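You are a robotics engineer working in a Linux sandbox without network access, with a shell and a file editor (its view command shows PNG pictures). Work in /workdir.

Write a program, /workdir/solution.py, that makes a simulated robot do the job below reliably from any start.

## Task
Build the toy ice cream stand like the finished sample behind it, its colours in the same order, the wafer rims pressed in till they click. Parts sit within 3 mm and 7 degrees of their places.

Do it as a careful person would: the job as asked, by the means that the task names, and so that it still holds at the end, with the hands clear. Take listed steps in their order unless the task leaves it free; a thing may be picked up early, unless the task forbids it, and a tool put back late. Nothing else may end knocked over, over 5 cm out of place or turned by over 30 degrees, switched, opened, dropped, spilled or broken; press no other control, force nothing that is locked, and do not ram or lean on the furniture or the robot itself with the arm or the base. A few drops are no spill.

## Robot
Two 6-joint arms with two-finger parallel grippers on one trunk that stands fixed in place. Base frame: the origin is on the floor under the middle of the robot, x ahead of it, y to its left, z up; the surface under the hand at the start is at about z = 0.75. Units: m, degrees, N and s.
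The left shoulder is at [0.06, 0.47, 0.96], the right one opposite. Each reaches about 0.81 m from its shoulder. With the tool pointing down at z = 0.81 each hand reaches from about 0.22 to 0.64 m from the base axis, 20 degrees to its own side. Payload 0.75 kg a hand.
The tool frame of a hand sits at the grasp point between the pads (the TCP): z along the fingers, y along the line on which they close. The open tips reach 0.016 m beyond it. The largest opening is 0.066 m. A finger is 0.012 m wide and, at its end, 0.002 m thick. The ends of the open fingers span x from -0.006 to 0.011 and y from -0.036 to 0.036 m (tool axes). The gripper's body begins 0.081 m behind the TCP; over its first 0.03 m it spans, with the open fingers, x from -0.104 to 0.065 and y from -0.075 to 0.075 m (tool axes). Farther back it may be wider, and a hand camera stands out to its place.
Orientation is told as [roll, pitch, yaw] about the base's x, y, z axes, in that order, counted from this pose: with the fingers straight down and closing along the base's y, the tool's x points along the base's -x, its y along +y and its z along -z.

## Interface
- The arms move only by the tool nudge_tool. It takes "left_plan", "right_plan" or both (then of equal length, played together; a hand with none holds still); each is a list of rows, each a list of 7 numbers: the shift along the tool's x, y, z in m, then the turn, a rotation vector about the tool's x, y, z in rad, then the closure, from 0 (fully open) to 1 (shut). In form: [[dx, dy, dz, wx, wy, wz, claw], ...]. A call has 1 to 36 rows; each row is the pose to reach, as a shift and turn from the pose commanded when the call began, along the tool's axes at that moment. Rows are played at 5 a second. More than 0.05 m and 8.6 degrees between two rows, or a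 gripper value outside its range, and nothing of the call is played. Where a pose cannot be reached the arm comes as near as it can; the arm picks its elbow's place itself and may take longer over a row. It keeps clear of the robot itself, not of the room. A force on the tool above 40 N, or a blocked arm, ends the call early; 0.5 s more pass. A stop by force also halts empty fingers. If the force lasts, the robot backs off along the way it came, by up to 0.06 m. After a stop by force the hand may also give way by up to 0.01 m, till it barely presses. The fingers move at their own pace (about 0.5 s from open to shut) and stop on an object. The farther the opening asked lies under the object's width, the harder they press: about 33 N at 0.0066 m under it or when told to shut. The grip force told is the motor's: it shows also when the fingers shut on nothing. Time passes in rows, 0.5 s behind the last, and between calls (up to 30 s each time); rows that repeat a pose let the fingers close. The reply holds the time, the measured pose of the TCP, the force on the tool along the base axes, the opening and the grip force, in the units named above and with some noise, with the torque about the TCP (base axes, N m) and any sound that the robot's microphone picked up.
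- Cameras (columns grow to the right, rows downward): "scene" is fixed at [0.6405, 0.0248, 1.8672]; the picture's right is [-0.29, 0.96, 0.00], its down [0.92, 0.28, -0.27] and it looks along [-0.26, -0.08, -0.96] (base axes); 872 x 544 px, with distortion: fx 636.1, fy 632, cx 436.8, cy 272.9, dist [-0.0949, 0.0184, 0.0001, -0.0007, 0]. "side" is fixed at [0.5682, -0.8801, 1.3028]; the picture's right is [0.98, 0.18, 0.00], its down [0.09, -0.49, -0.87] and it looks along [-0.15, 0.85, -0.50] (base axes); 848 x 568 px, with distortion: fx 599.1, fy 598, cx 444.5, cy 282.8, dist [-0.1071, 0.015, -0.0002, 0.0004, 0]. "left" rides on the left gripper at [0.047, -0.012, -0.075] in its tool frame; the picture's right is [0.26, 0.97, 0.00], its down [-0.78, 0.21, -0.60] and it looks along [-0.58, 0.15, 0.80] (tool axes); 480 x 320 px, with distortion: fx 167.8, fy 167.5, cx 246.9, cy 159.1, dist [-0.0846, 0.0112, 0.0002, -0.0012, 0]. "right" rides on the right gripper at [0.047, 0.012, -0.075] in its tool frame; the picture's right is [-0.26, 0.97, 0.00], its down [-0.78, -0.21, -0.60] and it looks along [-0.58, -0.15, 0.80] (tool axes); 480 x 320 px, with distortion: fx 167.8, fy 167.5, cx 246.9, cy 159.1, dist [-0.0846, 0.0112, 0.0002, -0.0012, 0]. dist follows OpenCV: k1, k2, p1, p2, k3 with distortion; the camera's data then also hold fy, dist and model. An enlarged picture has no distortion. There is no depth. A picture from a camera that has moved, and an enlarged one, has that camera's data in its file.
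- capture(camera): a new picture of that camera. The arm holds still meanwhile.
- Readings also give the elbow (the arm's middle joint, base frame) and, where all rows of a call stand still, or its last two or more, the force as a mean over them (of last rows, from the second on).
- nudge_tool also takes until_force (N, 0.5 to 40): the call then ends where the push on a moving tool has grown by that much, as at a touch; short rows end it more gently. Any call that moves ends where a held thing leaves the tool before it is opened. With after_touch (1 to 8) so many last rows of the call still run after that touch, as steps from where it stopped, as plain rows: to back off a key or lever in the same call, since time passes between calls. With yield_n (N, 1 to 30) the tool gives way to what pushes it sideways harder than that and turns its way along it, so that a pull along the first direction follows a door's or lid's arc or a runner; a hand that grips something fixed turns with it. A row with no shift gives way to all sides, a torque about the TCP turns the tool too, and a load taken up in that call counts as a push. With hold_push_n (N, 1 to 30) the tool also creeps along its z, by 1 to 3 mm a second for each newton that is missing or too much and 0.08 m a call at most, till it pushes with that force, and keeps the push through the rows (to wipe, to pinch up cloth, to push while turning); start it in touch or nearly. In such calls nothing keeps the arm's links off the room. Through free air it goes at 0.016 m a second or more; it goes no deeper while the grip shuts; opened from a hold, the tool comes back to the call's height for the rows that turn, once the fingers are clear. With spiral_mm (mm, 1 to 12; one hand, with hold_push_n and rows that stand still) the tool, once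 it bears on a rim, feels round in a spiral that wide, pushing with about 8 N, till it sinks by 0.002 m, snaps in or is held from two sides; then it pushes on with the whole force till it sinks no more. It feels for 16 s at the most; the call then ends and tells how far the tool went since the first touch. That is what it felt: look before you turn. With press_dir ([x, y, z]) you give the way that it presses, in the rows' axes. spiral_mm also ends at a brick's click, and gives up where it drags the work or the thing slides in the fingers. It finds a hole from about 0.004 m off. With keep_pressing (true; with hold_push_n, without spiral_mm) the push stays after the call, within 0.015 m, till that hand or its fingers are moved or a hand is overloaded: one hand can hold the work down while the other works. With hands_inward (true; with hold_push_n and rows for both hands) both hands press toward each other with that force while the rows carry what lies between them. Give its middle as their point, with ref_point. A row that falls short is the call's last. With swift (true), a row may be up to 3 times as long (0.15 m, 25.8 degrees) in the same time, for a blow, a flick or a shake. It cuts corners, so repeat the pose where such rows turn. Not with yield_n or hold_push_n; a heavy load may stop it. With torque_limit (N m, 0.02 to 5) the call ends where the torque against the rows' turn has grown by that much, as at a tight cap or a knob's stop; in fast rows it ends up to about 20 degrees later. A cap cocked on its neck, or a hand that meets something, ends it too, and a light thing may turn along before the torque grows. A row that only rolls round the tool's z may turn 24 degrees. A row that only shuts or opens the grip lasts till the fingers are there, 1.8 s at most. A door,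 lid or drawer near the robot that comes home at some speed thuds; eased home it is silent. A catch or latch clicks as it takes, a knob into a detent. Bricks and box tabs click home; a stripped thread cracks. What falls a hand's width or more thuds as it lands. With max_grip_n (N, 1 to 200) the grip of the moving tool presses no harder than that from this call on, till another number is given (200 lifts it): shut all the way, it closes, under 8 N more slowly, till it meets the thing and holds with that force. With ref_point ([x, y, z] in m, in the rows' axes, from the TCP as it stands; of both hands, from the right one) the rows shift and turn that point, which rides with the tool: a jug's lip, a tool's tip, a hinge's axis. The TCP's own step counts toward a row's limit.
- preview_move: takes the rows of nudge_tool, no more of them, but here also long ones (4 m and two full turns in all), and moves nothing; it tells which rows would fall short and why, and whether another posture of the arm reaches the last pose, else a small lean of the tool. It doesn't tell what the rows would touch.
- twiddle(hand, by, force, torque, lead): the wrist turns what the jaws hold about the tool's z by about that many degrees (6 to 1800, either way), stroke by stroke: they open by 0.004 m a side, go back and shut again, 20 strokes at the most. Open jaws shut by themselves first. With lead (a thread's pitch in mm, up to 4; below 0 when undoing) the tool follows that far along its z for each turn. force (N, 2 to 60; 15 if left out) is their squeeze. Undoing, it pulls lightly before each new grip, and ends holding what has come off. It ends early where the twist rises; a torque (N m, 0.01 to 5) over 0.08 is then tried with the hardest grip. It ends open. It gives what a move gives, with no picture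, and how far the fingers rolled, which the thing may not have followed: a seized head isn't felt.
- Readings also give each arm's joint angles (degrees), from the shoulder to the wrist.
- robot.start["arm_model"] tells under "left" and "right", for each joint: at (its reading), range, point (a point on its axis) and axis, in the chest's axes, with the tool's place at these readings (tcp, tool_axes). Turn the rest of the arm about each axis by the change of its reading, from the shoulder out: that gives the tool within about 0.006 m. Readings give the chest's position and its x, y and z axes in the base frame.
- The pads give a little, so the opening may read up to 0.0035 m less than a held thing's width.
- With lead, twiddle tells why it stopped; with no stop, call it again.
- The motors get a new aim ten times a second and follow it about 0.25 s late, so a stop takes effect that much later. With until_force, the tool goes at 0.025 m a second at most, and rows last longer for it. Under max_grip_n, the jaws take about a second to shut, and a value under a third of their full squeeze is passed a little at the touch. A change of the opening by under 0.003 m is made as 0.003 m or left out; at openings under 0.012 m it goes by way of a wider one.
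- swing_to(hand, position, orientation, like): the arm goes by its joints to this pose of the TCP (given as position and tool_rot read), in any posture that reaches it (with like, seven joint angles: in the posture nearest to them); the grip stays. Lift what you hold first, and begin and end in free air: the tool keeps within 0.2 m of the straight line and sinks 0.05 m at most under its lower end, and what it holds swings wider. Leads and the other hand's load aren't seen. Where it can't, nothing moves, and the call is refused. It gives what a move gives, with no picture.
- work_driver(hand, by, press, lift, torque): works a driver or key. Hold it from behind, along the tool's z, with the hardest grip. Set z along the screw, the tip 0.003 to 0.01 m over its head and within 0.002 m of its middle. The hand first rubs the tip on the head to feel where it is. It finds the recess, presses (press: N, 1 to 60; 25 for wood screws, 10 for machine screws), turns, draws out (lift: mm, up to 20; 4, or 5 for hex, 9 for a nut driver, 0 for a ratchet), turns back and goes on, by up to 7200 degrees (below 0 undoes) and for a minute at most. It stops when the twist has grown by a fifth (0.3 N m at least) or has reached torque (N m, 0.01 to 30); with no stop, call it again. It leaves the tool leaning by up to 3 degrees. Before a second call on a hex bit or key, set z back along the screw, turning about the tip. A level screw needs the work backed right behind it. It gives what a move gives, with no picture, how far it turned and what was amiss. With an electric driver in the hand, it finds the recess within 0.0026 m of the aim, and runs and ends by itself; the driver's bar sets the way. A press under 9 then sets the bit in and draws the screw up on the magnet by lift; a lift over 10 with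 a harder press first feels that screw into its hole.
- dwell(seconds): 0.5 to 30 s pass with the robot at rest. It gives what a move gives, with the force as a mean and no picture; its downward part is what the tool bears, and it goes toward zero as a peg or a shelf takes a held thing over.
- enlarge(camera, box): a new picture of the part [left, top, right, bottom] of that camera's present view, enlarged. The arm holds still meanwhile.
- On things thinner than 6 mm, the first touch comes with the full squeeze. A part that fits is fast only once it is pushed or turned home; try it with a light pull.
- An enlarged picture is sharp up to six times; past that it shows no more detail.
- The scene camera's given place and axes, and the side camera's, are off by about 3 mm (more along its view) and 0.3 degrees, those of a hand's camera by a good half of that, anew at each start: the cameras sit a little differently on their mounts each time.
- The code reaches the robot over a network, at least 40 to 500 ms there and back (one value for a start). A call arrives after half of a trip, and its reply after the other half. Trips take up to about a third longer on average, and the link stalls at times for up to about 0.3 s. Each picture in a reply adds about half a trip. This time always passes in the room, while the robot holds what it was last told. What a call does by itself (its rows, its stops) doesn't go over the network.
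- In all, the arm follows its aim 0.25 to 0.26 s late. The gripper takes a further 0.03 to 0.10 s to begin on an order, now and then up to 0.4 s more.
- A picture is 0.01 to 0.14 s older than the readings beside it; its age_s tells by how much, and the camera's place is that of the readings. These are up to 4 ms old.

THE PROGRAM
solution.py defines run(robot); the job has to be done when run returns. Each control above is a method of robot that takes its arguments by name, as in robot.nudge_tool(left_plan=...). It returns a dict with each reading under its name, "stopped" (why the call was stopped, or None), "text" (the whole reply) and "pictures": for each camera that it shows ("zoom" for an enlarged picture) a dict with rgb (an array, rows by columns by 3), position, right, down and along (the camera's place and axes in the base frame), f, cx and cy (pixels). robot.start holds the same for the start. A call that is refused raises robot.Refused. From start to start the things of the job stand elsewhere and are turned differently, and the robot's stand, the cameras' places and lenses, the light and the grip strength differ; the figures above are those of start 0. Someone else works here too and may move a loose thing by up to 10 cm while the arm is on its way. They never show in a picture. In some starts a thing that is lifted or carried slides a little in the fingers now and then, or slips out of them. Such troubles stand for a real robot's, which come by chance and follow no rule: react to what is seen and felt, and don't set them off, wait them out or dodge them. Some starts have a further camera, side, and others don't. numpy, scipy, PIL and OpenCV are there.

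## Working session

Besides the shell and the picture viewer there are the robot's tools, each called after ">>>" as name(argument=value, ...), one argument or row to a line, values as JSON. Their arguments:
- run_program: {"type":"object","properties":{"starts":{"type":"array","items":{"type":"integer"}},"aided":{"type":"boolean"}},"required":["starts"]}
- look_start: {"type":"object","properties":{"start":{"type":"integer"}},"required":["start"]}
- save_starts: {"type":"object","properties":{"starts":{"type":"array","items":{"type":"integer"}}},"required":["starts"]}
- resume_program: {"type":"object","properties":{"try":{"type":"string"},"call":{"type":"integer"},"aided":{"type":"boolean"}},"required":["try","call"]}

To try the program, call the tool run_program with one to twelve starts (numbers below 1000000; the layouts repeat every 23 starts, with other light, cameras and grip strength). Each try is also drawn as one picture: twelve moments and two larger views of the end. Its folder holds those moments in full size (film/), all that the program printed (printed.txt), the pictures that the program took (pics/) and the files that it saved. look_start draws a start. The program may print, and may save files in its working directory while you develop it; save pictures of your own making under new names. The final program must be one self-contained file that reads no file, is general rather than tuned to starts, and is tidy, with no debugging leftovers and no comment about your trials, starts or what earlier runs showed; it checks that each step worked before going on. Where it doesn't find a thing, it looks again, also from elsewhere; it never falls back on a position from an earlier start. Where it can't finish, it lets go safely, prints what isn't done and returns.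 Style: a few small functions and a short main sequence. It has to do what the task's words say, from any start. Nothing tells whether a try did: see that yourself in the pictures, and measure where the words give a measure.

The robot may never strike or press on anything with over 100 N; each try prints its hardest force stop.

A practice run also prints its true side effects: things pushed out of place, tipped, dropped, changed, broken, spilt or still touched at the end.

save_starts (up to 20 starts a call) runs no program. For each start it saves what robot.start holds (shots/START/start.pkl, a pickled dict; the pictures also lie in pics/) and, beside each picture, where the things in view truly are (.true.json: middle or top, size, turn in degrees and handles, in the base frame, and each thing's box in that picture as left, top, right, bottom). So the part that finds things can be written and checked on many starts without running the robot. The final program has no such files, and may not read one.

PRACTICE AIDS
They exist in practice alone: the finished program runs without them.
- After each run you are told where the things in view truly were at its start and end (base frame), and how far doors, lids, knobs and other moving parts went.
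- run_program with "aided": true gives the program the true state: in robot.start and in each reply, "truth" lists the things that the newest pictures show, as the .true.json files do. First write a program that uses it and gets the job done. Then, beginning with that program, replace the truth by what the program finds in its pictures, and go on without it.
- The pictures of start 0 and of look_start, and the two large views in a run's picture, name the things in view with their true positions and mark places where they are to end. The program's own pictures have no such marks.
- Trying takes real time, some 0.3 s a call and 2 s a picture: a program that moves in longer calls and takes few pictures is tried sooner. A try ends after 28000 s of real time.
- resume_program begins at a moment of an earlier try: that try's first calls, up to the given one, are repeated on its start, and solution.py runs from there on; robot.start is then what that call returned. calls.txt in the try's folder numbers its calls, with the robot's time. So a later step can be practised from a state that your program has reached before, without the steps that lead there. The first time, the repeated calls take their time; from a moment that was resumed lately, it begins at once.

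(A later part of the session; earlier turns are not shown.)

```bash
cd /workdir && cat src/p4_*.py src/p7_*.py
```

```text
# ---------------------------------------------------------------- finding things

class Camera:
    """The overhead camera.  errors holds what its given pose is off by."""

    SPREAD = np.r_[.003, .003, .006, [.3 * DEG] * 3]

    def __init__(self, robot):
        self.robot, self.errors, self.table = robot, np.zeros(6), None
        self.mount = View(robot.start['pictures']['scene']).T

    def camera_at(self, _, errors):
        return self.mount @ twist(errors)

    def view(self, picture):
        view = View(picture, self)
        view.T = self.camera_at(None, self.errors)
        return view

    def look(self, things):
        return self.view(self.robot.capture(camera='scene')['pictures']['scene']).lit(things)

    def zoom(self, whole, point, radius):
        """An enlarged view of what lies this near to the point, or of as much of it as shows."""
        size = whole.size
        half = np.clip(radius * whole.scale(point) / size[1], 1 / 12, .45) * size
        middle = np.clip(whole.project(point), half, size - half)
        box = np.round(np.r_[middle - half, middle + half]).astype(int).tolist()
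        return self.view(self.robot.enlarge(camera='scene', box=box)['pictures']['zoom'])


def resting(kind, R, spot, floor=TABLE):
    """The pose of a part that is turned by R, with its middle over the spot, on the floor."""
    shape = SHAPES[kind]
    return pose(R, np.r_[spot[:2] - (R @ shape.middle)[:2], floor - (shape.corners @ R[2]).min()])


# How a thing may lie: its tilt, its turns about its own axis, the step and end of its headings, how likely it is.
FLATS = ('base', 'deck', 'rack', 'board', 'plinth')
LYING = {
    **dict.fromkeys(FLATS, [(0, [0], 3, 180, 1)]),
    'pillar': [(0, [0], 10, 60, 1), (90, [0], 10, 360, .95)],
    'cone': [(71.7, [0], 10, 360, 1), (180, [0], 10, 60, .95), (0, [0], 10, 60, .85),
             (50, [0, 30], 20, 360, .95), (90, [0, 30], 20, 360, .9)],
    'rim': [(0, [0], 6, 60, 1), (180, [0], 6, 60, .85), (90, [0], 15, 360, .85)],
    'scoop': [(0, [0], 5, 33, 1), (38, [0, 11, 22], 15, 360, .85), (116, [0, 11, 22], 15, 360, .75)],
}


def open_to_view(view, known):
    """The mask of the pixels that show the work table and no known thing."""
    top = box(140, 800, -700, 720, 750, 751)
    mask = view.paint([top, box(620, 800, -300, 400, 750, 960)], np.eye(4)) & (1 - view.blind)
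    for thing in known:
        if thing.kind not in FLATS:
            mask &= 1 - view.paint(thing.shape.solids, thing.T)
    return mask


def unexplained(view, colour, known):
    """How much each pixel shows of this colour, apart from the known things that have it too."""
    key = colour, *(thing.T.tobytes() for thing in known)
    if key in view.memory:
        return view.memory[key]
    mask = open_to_view(view, known)
    for thing in known:
        if set(kindred(thing.colour)) & set(kindred(colour)) or thing.kind == 'plinth':
            mask &= 1 - cv2.dilate(view.paint(thing.shape.solids, thing.T), np.ones((5, 5)))
    return view.memory.setdefault(key, view.share(*kindred(colour)) * mask)


def slide(view, guesses, known, cells=36):
    """Slides each guess (a list of things) to where its colours fit the view best; best guess first."""
    first = guesses[0]
    middle = np.mean([t.middle for t in first], 0)
    radius = max(norm(t.middle - middle) + t.shape.radius for t in first)
    factor = min(1, cells / radius / view.scale(middle))
    canvas = view.around(view.project(middle), factor, [int(2.6 * cells) | 1] * 2)
    against = view.share(*BACKGROUND) * (1 - view.blind)
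    evidence = {c: cv2.resize(unexplained(view, c, known) - against, None, fx=factor, fy=factor, interpolation=cv2.INTER_AREA)
                for c in {t.colour for t in first}}
    found = []
    for things in guesses:
        covered, score = canvas.blind.copy(), 0
        for thing in sorted(things, key=lambda t: -t.middle[2]):
            mask = canvas.paint(thing.shape.solids, thing.T) & (1 - covered)
            covered |= mask
            score = score + cv2.filter2D(evidence[thing.colour], -1, mask.astype(np.float32), borderType=cv2.BORDER_CONSTANT)
        _, best, _, pixel = cv2.minMaxLoc(score)
        to = view.ground((np.array(pixel) + .5) / factor - .5, middle[2])[0]
        found.append((best, [t.at(shift(*(to - middle)) @ t.T) for t in things]))
    return [things for _, things in sorted(found, key=lambda f: -f[0])]


def spread(sideways, upward, tilt, heading):
    """How far a pose may be off, in mm and degrees."""
    return np.array([sideways * MM, sideways * MM, upward * MM, tilt * DEG, tilt * DEG, heading * DEG])


def fitted(things, views, how_far, others, reaches=(8, 6, 4, 3, 2, 1.5), axes=np.eye(3)):
    """The things laid on their edges in the views, and the share of their border that was found."""
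    motion, share = align(things, views, pose(axes, things[0].middle), how_far, others, reaches)
    return [t.at(motion @ t.T) for t in things], share


def tracked(things, views, near, far, others, axes=np.eye(3)):
    """The things fitted near where they were, unless the first view shows them much better farther off.
    Also returned: the share of their border that this view shows in place, and whether they are far off."""
    found, _ = fitted(things, views, near, others, (4, 3, 2, 1.5), axes)
    hits, total = border_found(found, views[0], others)
    if hits < .8 * total:
        jump = rough_align(things, views[0], pose(axes, things[0].middle), far, others)
        again, _ = fitted([t.at(jump @ t.T) for t in things], views, (near + far) / 2, others, (4, 3, 2, 1.5), axes)
        more, of = border_found(again, views[0], others)
        if more > 1.25 * hits + 3:
            return again, more / of, True
    return found, hits / total, False


def overlap(thing, view, known):
    """How well the thing covers the patch of its colour, from 0 to 1."""
    own, mask = unexplained(view, thing.colour, known), view.paint(thing.shape.solids, thing.T)
    for hole in thing.shape.holes * (thing.kind == 'deck'):
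        cv2.fillConvexPoly(mask, np.round(view.project(apply(thing.T, hole))).astype(np.int32), 0)
    near = cv2.dilate(mask, np.ones((int(.016 * view.scale(thing.middle)) | 1,) * 2))
    return (own * mask).sum() / ((own * near).sum() + (view.share(*BACKGROUND) * (1 - view.blind) * mask).sum() + 1)


def grounded(thing, eye, known):
    """The thing, moved along the line of sight till it lies on the table, on a known flat thing or in a holder."""
    def at_level(z):
        return thing.at(pose(p=(thing.middle - eye) * (z - lowest) / (thing.middle - eye)[2]) @ thing.T)

    lowest = apply(thing.T, thing.shape.corners)[:, 2].min()
    for floor in sorted(known, key=lambda t: -t.middle[2]):
        for seat in seats(floor, thing.kind):
            if at_level(seat[2, 3]).sits_at(seat, 9 * MM, 3 * MM):
                return at_level(seat[2, 3])
        top = apply(floor.T, floor.shape.corners)[:, 2].max()
        under = np.r_[at_level(top).middle[:2], top - 2 * MM]
        if floor.kind in FLATS and thing.kind not in FLATS and floor.shape.distance(apply(inv(floor.T), under)) < 0:
            return at_level(top)
    return at_level(TABLE)


def identify(view, kinds, colour, spot, known, more_views):
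    """The thing of one of these kinds that fits best near the spot, and how well it does."""
    trials = []
    for kind in kinds:
        for tilt, rolls, step, end, odds in LYING[kind]:
            guesses = [[Thing(kind, resting(kind, rz(heading * DEG) @ rx(tilt * DEG) @ rz(roll * DEG), spot), colour)]
                       for roll in rolls for heading in range(0, end, step)]
            how_far = spread(6, 10, 12, 10) if kind == 'cone' else spread(4, 1.5, 2 if tilt else .05, 10)
            for guess in slide(view, guesses, known)[:3 if kind in ('cone', 'scoop') else 1]:
                (thing,), share = fitted(guess, [view], how_far, known)
                trials.append((odds * share * overlap(thing, view, known), thing, how_far))
    trials.sort(key=lambda trial: -trial[0])
    score, best = trials[0][:2]
    if more_views and best.kind == 'cone':
        again = [fitted([thing], [view, *more_views], how_far, known, (5, 4, 3, 2, 1.5)) for _, thing, how_far in trials[:8]]
        best = max(again, key=lambda trial: trial[1])[0][0]
    return best if best.kind == 'cone' else grounded(best, view.eye, known), score


def search(view, kinds, colour, known, more_views=()):
    """One more thing of this colour in the view, or None."""
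    radius = SHAPES[kinds[0]].radius
    patches = unexplained(view, colour, known).copy()
    for _ in range(4):
        blur = max(1, .45 * radius * view.scale(view.ground(view.centre, TABLE)[0]))
        _, strength, _, pixel = cv2.minMaxLoc(cv2.GaussianBlur(patches, (0, 0), blur))
        if strength < .06:
            break
        spot = view.ground(np.array(pixel, float), TABLE + .02)[0]
        thing, score = identify(view.camera.zoom(view, spot, radius * 1.25 + .03), kinds, colour, spot, known, more_views)
        if score > .3:
            return thing
        cv2.circle(patches, pixel, int(2 * blur), 0, -1)
    return None


def find_body(view, things, known, swing):
    """Finds things that stand together, turned by up to swing degrees from how they are given."""
    for headings in (np.linspace(-swing, swing, swing // 5 + 1), range(-8, 9, 2)):
        turns = twist(np.outer(headings, spread(0, 0, 0, 1)), things[0].middle)
        things = slide(view, [[t.at(motion @ t.T) for t in things] for motion in turns], known)[0]
    things, _ = fitted(things, [view], spread(8, .1, .01, 3), known, (4, 3, 2))
    middle = np.mean([t.middle for t in things], 0)
    return fitted(things, [view.camera.zoom(view, middle, .2)], spread(3, .1, .01, 1), known, (4, 3, 2, 1.5))


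# ---------------------------------------------------------------- the state of the work

STAGES = (('pillar', (-1, 1)), ('deck', (0,)), ('cone', (-1, 0, 1)), ('rim', (-1, 0, 1)), ('scoop', (-1, 0, 1)))
INVENTORY = ([('base', 'white'), ('deck', 'teal'), ('rack', 'wood'), ('board', 'wood')] + [('scoop', f) for f in FLAVOURS]
             + [('pillar', 'red')] * 2 + [('cone', 'brown')] * 3 + [('rim', 'tan')] * 3)


def bearers(kind, slot):
    """The parts that this one rests on."""
    return {'pillar': [], 'deck': [('pillar', -1), ('pillar', 1)], 'cone': [('deck', 0)], 'rim': [('cone', slot)], 'scoop': [('rim', slot)]}[kind]


class World:
    """What is known: the sample, the base with the parts built on it, the loose things, and other clutter."""

    def __init__(self, robot):
        self.camera, self.arms = Camera(robot), [Arm(robot, name) for name in SIDES]
        self.sample, self.base, self.built, self.loose = [], None, {}, []
        self.flavours, self.clutter, self.view = {}, np.zeros((0, 3)), None
        self.clicked, self.presses, self.label_read = set(), {-1: 0, 0: 0, 1: 0}, False

    @property
    def stand(self):
        return [self.base, *self.built.values()] if self.base else []

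    def things(self, *without):
        return [t for t in self.sample + self.stand + self.loose if t not in without]

    def room(self, *without, extra=()):
        return Room(self.things(*without) + list(extra), self.clutter, self.sample[0].T[0, 3] + .08)

    def bodies(self):
        return [body for body in (self.sample, self.stand, *([t] for t in self.loose)) if body]

    def place(self, kind, slot):
        return Place(self.base, self.base.T @ place_of(kind, slot))

    def slots_for(self, thing):
        return [slot for slot in dict(STAGES)[thing.kind] if (thing.kind, slot) not in self.built
                and (thing.kind != 'scoop' or thing.colour == self.flavours[slot])]

    def open_places(self):
        """Stage by stage: the kind of part, and the slots that lack one and are ready for it."""
        ready = {kind: [slot for slot in slots if (kind, slot) not in self.built and all(key in self.built for key in bearers(kind, slot))]
                 for kind, slots in STAGES}
        return [(kind, slots) for kind, slots in ready.items() if slots and self.base]

    def to_press(self):
        return [slot for kind, slot in self.built if kind == 'rim' and slot not in self.clicked and self.presses[slot] < 3]

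    def undone(self):
        places = [f'{kind} {slot + 2}' for kind, slots in STAGES for slot in slots if (kind, slot) not in self.built]
        return places + [f'click of rim {slot + 2}' for slot in (-1, 0, 1) if slot not in self.clicked]

    def take_on(self, thing):
        """Counts a loose part as part of the stand if it sits in a place that is meant for it."""
        for slot in self.slots_for(thing):
            T = self.place(thing.kind, slot).T
            if thing.sits_at(T, 4 * MM, 5 * MM if thing.kind == 'rim' else 4 * MM):
                self.loose.remove(thing)
                self.built[thing.kind, slot] = thing.at(T if thing.kind != 'scoop' else thing.T)
        return thing not in self.loose

    def missing(self):
        left = list(INVENTORY)
        for thing in self.stand + self.loose + [arm.load for arm in self.arms if arm.load]:
            left.remove((thing.kind, thing.colour))
        return left

    def travel(self, arm, goal):
        for leg in clear_way(arm, goal, self.room()):
            arm.follow(leg)

    @staticmethod
    def parked(arm):
        return np.abs(arm.q - PARK * arm.mirror(arm.side)).max() < 5 * DEG

    def park(self, arm):
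        if not self.parked(arm):
            self.travel(arm, PARK * arm.mirror(arm.side))

    def look_around(self):
        """Pictures of the table from both hands' cameras."""
        views = []
        for arm in self.arms:
            arm.grip(OPENING)
            for q in LOOKOUTS * arm.mirror(arm.side):
                arm.follow(joint_line(arm.q, q))
                views.append(arm.look(self.things()))
            arm.follow(joint_line(arm.q, PARK * arm.mirror(arm.side)))
        return views

    def find_missing(self, view, more_views=()):
        for kind, colour in self.missing():
            kinds = [k for k, c in dict.fromkeys(self.missing()) if c == colour]
            thing = search(view, kinds, colour, self.things(), more_views)
            if thing and thing.kind == 'base':
                self.base = thing.at(thing.T @ pose(rz(np.pi * (thing.T[:3, 0] @ self.sample[0].T[:3, 0] < 0))))
            elif thing:
                self.loose.append(thing)

    def begin(self):
        """Finds everything, calibrates the cameras and arms on it, and reads the sample's colours."""
        for arm in self.arms:
            arm.follow(joint_line(arm.q, PARK * arm.mirror(arm.side)))
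        view = self.camera.look([])
        self.sample, _ = find_body(view, sample_things(pose(rz(-90 * DEG), (.72, 0, TABLE))), [], 20)
        self.find_missing(view)
        zooms = [self.camera.zoom(view, np.array([x, y, TABLE]), .2) for x in (.33, .62) for y in (-.3, .3)]
        views = self.look_around()
        for arm in self.arms:
            first_errors(arm, [v for v in views if v.camera is arm], self.things())
        adjust([self.camera, *self.arms], views + zooms, self.bodies())
        self.read_flavours(views + zooms)
        self.loose = [t for t in self.loose if t.kind != 'cone']
        self.view = self.camera.look(self.things())
        self.find_all(views)

    def read_flavours(self, views):
        scoops, votes = [t for t in self.sample if t.kind == 'scoop'], np.zeros((3, 3))
        for view, (i, scoop) in itertools.product(views, enumerate(scoops)):
            pixel = view.project(scoop.middle)
            if view.shows(pixel) and not hidden(scoop.middle[None], view.eye, self.things(scoop))[0]:
                votes[i] += [view.lookup(view.share(flavour), pixel) for flavour in FLAVOURS]
        order = max(itertools.permutations(range(3)), key=lambda order: votes[range(3), order].sum())
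        for slot, scoop, i in zip((-1, 0, 1), scoops, order):
            self.flavours[slot] = scoop.colour = FLAVOURS[i]

    def still_there(self, body):
        """Whether the overhead view shows these things where they are believed to be, as far as it shows them."""
        if not self.view.shows(self.view.project(body[0].middle), 15):
            return True
        moved, share = fitted(body, [self.view], spread(2, .1, .01, 2), self.things(*body), (2, 1.5))
        distance, angle = apart(body[0].T, moved[0].T)
        return share > .4 and distance < 3 * MM

    def colour_shows(self, thing, view):
        """How much of the part's outline the view shows filled with its colour, as far as other things leave it free."""
        points = apply(thing.T, thing.shape.skin)
        points = points[view.shows(view.project(points)) & ~hidden(points, view.eye, [thing], -1 * MM)]
        points = points[~hidden(points, view.eye, self.things(thing), 2 * MM)]
        pixels = view.project(points + .15 * (thing.middle - points))
        return view.lookup(view.share(*kindred(thing.colour)), pixels).mean() if len(points) > 15 else 1.0

    def check_built(self):
        """Forgets parts of the stand that are no longer in their places."""
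        view = self.camera.zoom(self.view, self.base.middle + .06 * UP, .15)
        for key, thing in reversed(list(self.built.items())):
            if not any(key in bearers(*other) for other in self.built) and self.colour_shows(thing, view) < .15:
                print(f'A {thing.kind} has left its place.')
                del self.built[key]
                if thing.kind == 'rim':
                    self.clicked.discard(key[1])

    def survey(self, look_around=False):
        """Checks with the overhead camera that all is where it was, and finds what is not."""
        for arm in self.arms:
            self.park(arm)
        more_views = self.look_around() if look_around else []
        self.view = self.camera.look(self.things())
        self.loose = [t for t in self.loose if self.still_there([t])]
        if self.base and not self.still_there(self.stand):
            found, _ = find_body(self.view, self.stand, self.things(*self.stand), 45)
            for thing, new in zip(self.stand, found):
                thing.T = new.T
        if self.built:
            self.check_built()
        self.find_all(more_views)

    def find_in_place(self):
        """Looks for missing parts where they belong."""
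        for kind, slots in self.open_places():
            for slot in slots:
                guess = Thing(kind, self.place(kind, slot).T, self.flavours[slot] if kind == 'scoop' else None)
                if (kind, guess.colour) in self.missing():
                    view = self.camera.zoom(self.view, guess.middle, guess.shape.radius + .03)
                    found, share = fitted([guess], [view], spread(3, 1, 2, 3), self.things())
                    self.loose += found * bool(share > .55)

    def find_all(self, more_views):
        self.find_in_place()
        self.find_missing(self.view, more_views)
        for view in more_views:
            self.find_missing(view)
        self.find_clutter()

    def find_clutter(self):
        """Points on whatever else lies on the table."""
        grid = np.stack(np.meshgrid(np.arange(.2, .8, .008), np.arange(-.75, .75, .008), [TABLE + .025]), -1).reshape(-1, 3)
        foreign = self.view.share('toy', 'yellow') > .7
        for thing in self.things():
            foreign &= cv2.dilate(self.view.paint(thing.shape.solids, thing.T), np.ones((9, 9))) == 0
        pixels = self.view.project(grid)
        found = grid[self.view.shows(pixels) & (self.view.lookup(cv2.erode(foreign.astype(np.uint8), np.ones((3, 3))), pixels) > 0)]
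        self.clutter = np.vstack([found + UP * z for z in (-.015, 0, .02)])

    def finished(self, before=None):
        """The parts of the stand in the places that they will have, or those of them that come before this kind."""
        stages = itertools.takewhile(lambda stage: stage[0] != before, STAGES)
        return [Thing(kind, self.place(kind, slot).T, 'any') for kind, slots in stages for slot in slots]

    def free_spots(self, thing, attitude, count=60):
        """Places on the table where the part can be put down in this attitude, with one heading or another."""
        turns = rz(np.arange(60, 121, 30) * DEG if thing.kind == 'deck' else np.arange(0, 360, 45) * DEG) @ attitude
        spots = np.stack(np.meshgrid(np.arange(.29, .63, .04), self.sample[0].T[1, 3] + np.arange(-.4, .41, .05)), -1).reshape(-1, 2)
        poses = np.array([resting(thing.kind, R, spot) for spot in spots for R in turns])
        free = self.room(thing, extra=self.finished()).clearance(thing.shape.solids, poses)
        poses = poses[free >= np.clip(np.sort(free)[-30], .005, .024)]
        return [Place(None, T) for T in np.random.default_rng(0).permutation(poses)[:count]]

    def stations(self, thing):
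        """Free places where a part can be put down on its way: in its holder or on the table.  One that lies
        oddly may also be put down as it is, or so far turned that it settles the usual way."""
        kind, tilt, usual = thing.kind, tilt_of(thing.T) / DEG, LYING[thing.kind][0][0]
        places = [Place(holder, T) for holder in self.loose for T in seats(holder, kind)]
        places = [p for p in places if all(norm(t.middle - thing.at(p.T).middle) > .05 for t in self.things(p.support))]
        spots, halfway = self.free_spots(thing, rx(usual * DEG)), np.clip(tilt, *SETTLES.get(kind, (0, 0)))
        if abs(halfway - usual) > 8:
            turn_over = rx((halfway - usual) * DEG) @ rz(30 * DEG * (kind == 'rim'))
            places += [Place(None, resting(kind, p.T[:3, :3] @ turn_over, thing.at(p.T).middle), p) for p in spots]
        return places + spots + (self.free_spots(thing, thing.T[:3, :3], 30) if abs(tilt - halfway) > 8 else [])
```

```bash
cd /workdir && cat src/p6_*.py
```

```text
# ---------------------------------------------------------------- planning

# How each part is usually held.  The grip's offset along the part's x, its height, its heading and its skew; how far
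# the fingertips reach past the contact, best first (mm and degrees); a cost.
GRIPS = {
    'pillar': [(0, 48, 0, 0, (9,), 0), (0, 48, 30, 0, (9, 5), 4)],
    'deck': [(x, 5, 0, 0, (3.5, 2, .5, -1, -2.5), abs(x) / 10) for x in (0, -34, 34, -68, 68, -92, 92)],
    'cone': [(0, 69, 0, 0, (10,), 0), (0, 69, 30, 0, (10,), 2.5), (0, 45, 30, 0, (7,), 4), (0, 25, 30, 0, (5,), 5)],
    'rim': [(0, 12.7, 0, 0, (8, 5, 2), 0), (0, 12.7, 0, 0, (-1, -3), 5)],
    'scoop': [(0, 26, 0, 0, (7,), 0)],
}
# How it can be held at a pinch: the least and the most of the same five figures.
PINCHES = {
    'pillar': [(0, 15, -30, 0, 3), (0, 58, 30, 0, 9)],
    'deck': [(-104, 5, -8, 0, -2.5), (104, 5, 8, 0, 3.5)],
    'cone': [(0, 16, -30, -22, 2), (0, 69, 30, 22, 10)],
    'rim': [(0, 12.7, -30, -6, 1), (0, 12.7, 30, 6, 8)],
    'scoop': [(0, 25, -8, -25, 2), (0, 30, 8, 25, 8)],
}
LIKE_SIDES = {'pillar': 6, 'deck': 2, 'cone': 6, 'rim': 6, 'scoop': 24}
LIFT = {'pillar': .035, 'deck': .035, 'cone': .066, 'rim': .03, 'scoop': .035}
PAD_X, BACK_OFF, FAR = 2.5 * MM, .055, .03
PLATFORM_X, PLATFORM_Z = .178, .833
MOVE_COST, TIP_COST = 8, 4
SETTLES = {'cone': (40, 105), 'rim': (0, 83)}   # from these tilts a part that is let go settles as such parts lie


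def sides_of(kind):
    """The turns about its own axis that leave a part as it is."""
    return pose(rz(np.arange(LIKE_SIDES[kind]) * 2 * np.pi / LIKE_SIDES[kind]))


def grip_pose(offset, height, heading, skew, bite, lean):
    """The tool's pose in the frame of the part."""
    R = rz(heading * DEG) @ rx(skew * DEG) @ ry(lean * DEG) @ DOWN
    contact = np.stack(np.broadcast_arrays(offset, 0, height), -1) * MM
    return pose(R, contact) @ pose(p=np.multiply.outer(bite * MM - TIP, UP) - [PAD_X, 0, 0])


class Grip:
    """A way to hold a part: the tool's pose G in its frame, its width there, and the opening (mm) to come with."""

    def __init__(self, kind, figures, cost, usual=True):
        self.figures, self.G, self.cost, self.usual = figures, grip_pose(*figures), cost, usual
        points = apply(inv(self.G), SHAPES[kind].points) - [PAD_X, 0, TIP]
        beside = np.maximum(np.abs(points[:, 0]) - 6 * MM + .2 * points[:, 2], points[:, 2])
        held, near = (points[beside <= max(beside.min(), margin)] for margin in (0, 3 * MM))
        self.G, self.width = self.G @ shift(y=(held[:, 1].min() + held[:, 1].max()) / 2), np.ptp(held[:, 1])
        self.opening = min(int(max(self.width / MM + 9.5, np.ptp(near[:, 1]) / MM + 7)), 65)
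        skin, on_pads = apply(inv(self.G), SHAPES[kind].skin), held[held[:, 2] > -20 * MM, 1]
        self.fits = (len(on_pads) > 0 and np.ptp(on_pads) > max(self.width - 1 * MM, 10 * MM)
                     and min(solid.distance(skin).min() for solid in hand_shape(self.opening)) > 2 * MM)


@functools.cache
def grips_of(kind):
    grips = [Grip(kind, (*where, bite, lean), cost + .25 * (bites[0] - bite))
             for *where, bites, cost in GRIPS[kind] for bite in bites for lean in range(-170, 181, 10)]
    return [grip for grip in grips if grip.fits]


class Place:
    """A pose for a part, on the table or on a support that may still be moved; rest is the place that it settles into."""

    def __init__(self, support, T, rest=None):
        self.support, self.offset, self.rest = support, inv(support.T) @ T if support else T, rest or self

    @property
    def T(self):
        return self.support.T @ self.offset if self.support else self.offset


class Room:
    """What a hand has to keep clear of."""

    def __init__(self, things, clutter=np.zeros((0, 3)), wall=np.inf):
        self.things, self.wall = things, wall
        edge = np.linspace((PLATFORM_X, -.62, PLATFORM_Z), (PLATFORM_X, .62, PLATFORM_Z), 200)
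        self.points = np.vstack([apply(t.T, t.shape.skin) for t in things] + [clutter, edge])

    def off_furniture(self, points):
        x, z = points[..., 0], points[..., 2]
        return np.minimum(np.minimum(z - TABLE, self.wall - x), np.maximum(x - PLATFORM_X, z - PLATFORM_Z)).min(-1)

    def clearance(self, solids, poses):
        """How near the solids come to any of the things at each of these poses, up to FAR."""
        if len(poses) > 12:
            return np.concatenate([self.clearance(solids, poses[i:i + 12]) for i in range(0, len(poses), 12)])
        corners = apply(poses, np.vstack([s.corners for s in solids]))
        low, high = corners.min((0, 1)) - FAR, corners.max((0, 1)) + FAR
        points = apply(inv(poses), self.points[((self.points > low) & (self.points < high)).all(1)])
        least = np.full(len(poses), FAR)
        for solid in solids:
            i, j = np.nonzero(np.square(points - solid.middle).sum(2) < (solid.radius + FAR) ** 2)
            np.minimum.at(least, i, solid.distance(points[i, j]))
        for thing in self.things:
            i, j = np.nonzero(np.square(corners - thing.middle).sum(2) < (thing.shape.radius + FAR) ** 2)
            if len(i):
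                np.minimum.at(least, i, thing.shape.distance(apply(inv(thing.T), corners[i, j])))
        return least

    def off_forearm(self, arm, q):
        elbow, wrist, _ = links(q)
        along = arm.shoulder + np.linspace(elbow, wrist, 7).reshape(-1, 3)
        return cdist(along, self.points[self.points[:, 2] > along[:, 2].min() - .08]).min(initial=1) - .045


def way_in(T, lift):
    """Tool poses on the two ways to and from T: along the fingers and from straight above."""
    T = T[..., None, :, :]
    return np.concatenate([T @ pose(p=np.outer([0, .2, .5, 1], -UP * BACK_OFF)), above(T, np.array([.25, .55, 1]) * lift)], -3)


def effort(arm, T, kind, openings, room):
    """How awkward each of the tool poses T is for the arm; infinite where it is out of the question."""
    cost, lean, openings = np.full(len(T), np.inf), np.pi - tilt_of(T), np.broadcast_to(openings, len(T))
    for opening in set(openings):
        i = np.flatnonzero((openings == opening) & (lean < 72 * DEG))
        q = arm.joints(way_in(T[i], LIFT[kind])[:, [0, 3, 6]])
        floor = room.off_furniture(apply(T[i], np.vstack([s.corners for s in hand_shape(opening)])))
        fine = in_range(q).all(1) & (np.ptp(q, axis=1).max(1) < 50 * DEG) & (floor > 1.2 * MM)
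        strains = [lean[i] / 40, (q[:, :, 1].max(1) - 64 * DEG) / 3, (50 * DEG - q[:, :, 2].min(1)) / 14, (30 * DEG - q[:, :, 4].min(1)) / 14]
        cost[i] = np.where(fine, np.square(np.maximum(strains, 0) / DEG).sum(0) + (lean[i] / (55 * DEG)) ** 6, np.inf)
    return cost


def crowding(arm, T, kind, opening, room):
    """The cost of coming near other things on the way to and from the tool pose T."""
    free = min(room.clearance(hand_shape(opening), way_in(T, LIFT[kind])).min(), room.off_forearm(arm, arm.joints(T)))
    return 16 * MM / (max(free, 0) + 1 * MM) + 3 * max(0, 1 - free / MM) if free > -3 * MM else np.inf


def cheapest(arm, tools, kind, openings, room):
    """The least cost of these tool poses, and which of them has it."""
    cost, best, openings = effort(arm, tools, kind, openings, room), (np.inf, None), np.broadcast_to(openings, len(tools))
    for i in np.argsort(cost):
        if cost[i] < best[0]:
            best = min(best, (cost[i] + crowding(arm, tools[i], kind, openings[i], room), i), key=lambda pair: pair[0])
    return best


def tools_at(poses, kind, grips):
    """The tool's pose for each pose of a part, each grip and each side; and the opening for each."""
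    tools = np.array(poses)[:, None, None] @ sides_of(kind) @ np.array([grip.G for grip in grips])[:, None]
    return tools, np.broadcast_to([[grip.opening] for grip in grips], tools.shape[:3]).ravel()


def easiest_pick(arms, thing, room):
    tools, openings = tools_at([thing.T], thing.kind, grips_of(thing.kind))
    return min(cheapest(arm, tools.reshape(-1, 4, 4), thing.kind, openings, room)[0] for arm in arms)


def improvised(arm, thing, room, seed):
    """Grips for a part that lies too awkwardly for the usual ones: many are drawn, and the best are varied."""
    kind, rng, best = thing.kind, np.random.default_rng(seed), []
    low, high = np.c_[PINCHES[kind], [-180, 180]]
    draws, sides = rng.uniform(low, high, (30000, 6)), rng.choice(thing.T @ sides_of(kind), 30000)
    for scatter in (.1, .06, .04, 0):
        for i in np.flatnonzero(effort(arm, sides @ grip_pose(*draws.T), kind, 30, room) < np.inf)[:150 if best else 500]:
            skew, bite = draws[i, 3:5]
            grip = Grip(kind, draws[i], 6 + (skew / 12) ** 2 + .4 * (high[4] - bite), usual=False)
            if grip.fits:
                best.append((grip.cost + cheapest(arm, sides[[i]] @ grip.G, kind, grip.opening, room)[0], grip, sides[i]))
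        best = sorted((trial for trial in best if trial[0] < np.inf), key=lambda trial: trial[0])[:8]
        if not best:
            break
        draws, sides = np.array([grip.figures for _, grip, _ in best] * 100), np.array([side for *_, side in best] * 100)
        draws = np.clip(draws + scatter * rng.normal(size=draws.shape) * np.minimum(high - low, 100), low, high)
    return [grip for _, grip, _ in best]


def route(arms, thing, goals, stations, room, doubt, direct=True, more_grips=()):
    """The cheapest way to get a part to one of the goals, by way of stations if need be or if it may not go direct.

    Returns its cost and its first move: the part, the arm, its grip, its pose at the part, and the place to take it to."""
    kind, grips, places = thing.kind, [*grips_of(thing.kind), *more_grips], [Place(None, thing.T), *goals, *stations]
    tools, openings = tools_at([place.T for place in places], kind, grips)
    cost = np.stack([effort(arm, tools.reshape(-1, 4, 4), kind, openings, room).reshape(tools.shape[:3]) for arm in arms], 1)
    cost[0] += doubt * np.random.default_rng(doubt).random(cost.shape[1:]) * 2
    cost[[place.support is not None for place in places], :, len(grips_of(kind)):] = np.inf
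    rests = np.array([places.index(place.rest) for place in places])
    per_move, least, checked = np.tile([MOVE_COST + g.cost for g in grips], len(arms)), cost.min(3), set()
    while True:
        C = least.reshape(len(places), -1)
        to_go, plans = np.r_[np.inf, np.zeros(len(goals)), np.full(len(stations), np.inf)], []
        for first in (False, False, True):
            onward = C + to_go[:, None]
            if first and not direct:
                onward[:1 + len(goals)] = np.inf
            whole = C + onward.min(0) + per_move
            plans.append((whole.argmin(1), onward.argmin(0)))
            to_go[1:] = (np.minimum(to_go, whole.min(1))[rests] + TIP_COST * (rests != range(len(rests))))[1:]
        if whole[0].min() == np.inf:
            return np.inf, None
        at, stops = 0, []
        for best_grip, best_place in reversed(plans):
            if not 0 < at <= len(goals):
                a, g = divmod(best_grip[at], len(grips))
                to = best_place[best_grip[at]]
                stops += [(place, a, g, cost[place, a, g].argmin()) for place in (at, to)]
                at = rests[to]
        unchecked = set(stops) - checked
        if not unchecked:
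            (_, a, g, side), (to, *_) = stops[:2]
            return whole[0].min(), (thing, arms[a], grips[g], tools[0, g, side], places[to])
        for place, a, g, side in unchecked:
            cost[place, a, g, side] += crowding(arms[a], tools[place, g, side], kind, grips[g].opening, room)
            least[place, a, g] = cost[place, a, g].min()
        checked |= unchecked


def best_release(arm, places, room):
    """The best of the places for the part as it sits in the fingers, turned to its best side, or None."""
    places = [Place(place.support, place.T @ side) for place in places for side in sides_of(arm.load.kind)]
    _, best = cheapest(arm, np.array([place.T for place in places]) @ inv(arm.load.T), arm.load.kind, arm.hold.opening, room)
    return None if best is None else places[best]


def clear_way(arm, goal, room):
    """The legs of a way by the joints to goal, raised as far as it takes to keep clear of things."""
    def margin(path):
        T = arm.tool_at(path)
        movers = [(hand_shape(round(arm.gap / MM)), T)] + ([(arm.load.shape.solids, T @ arm.load.T)] if arm.load else [])
        return np.min([np.minimum(room.clearance(solids, poses), room.off_furniture(apply(poses, np.vstack([s.corners for s in solids]))))
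                       for solids, poses in movers], 0)

    ends, best = margin(np.array([arm.q, goal])), (-np.inf, None)
    for first, last in sorted(itertools.product((0, 5, 11, 20, 32), repeat=2), key=sum):
        stops = [arm.q, arm.q - np.eye(6)[1] * first * DEG, goal - np.eye(6)[1] * last * DEG, goal]
        legs = [joint_line(a, b) for a, b in zip(stops, stops[1:]) if np.abs(a - b).max() > TINY]
        path = np.vstack([np.linspace(a, b, 3)[1:] for a, b in itertools.pairwise(np.vstack([arm.q, *legs]))] or [goal])
        tips = arm.tool_at(path)[:, :3, 3]
        wanted = np.min([np.full(len(path), .025), *(end - 2 * MM + .3 * norm(tips - arm.tool_at(q)[:3, 3])
                                                     for end, q in zip(ends, (arm.q, goal)))], 0)
        short = min((margin(path) - wanted).min(), room.off_forearm(arm, path), 0)
        best = max(best, (short, legs), key=lambda way: way[0])
        if short == 0:
            break
    return best[1]
```

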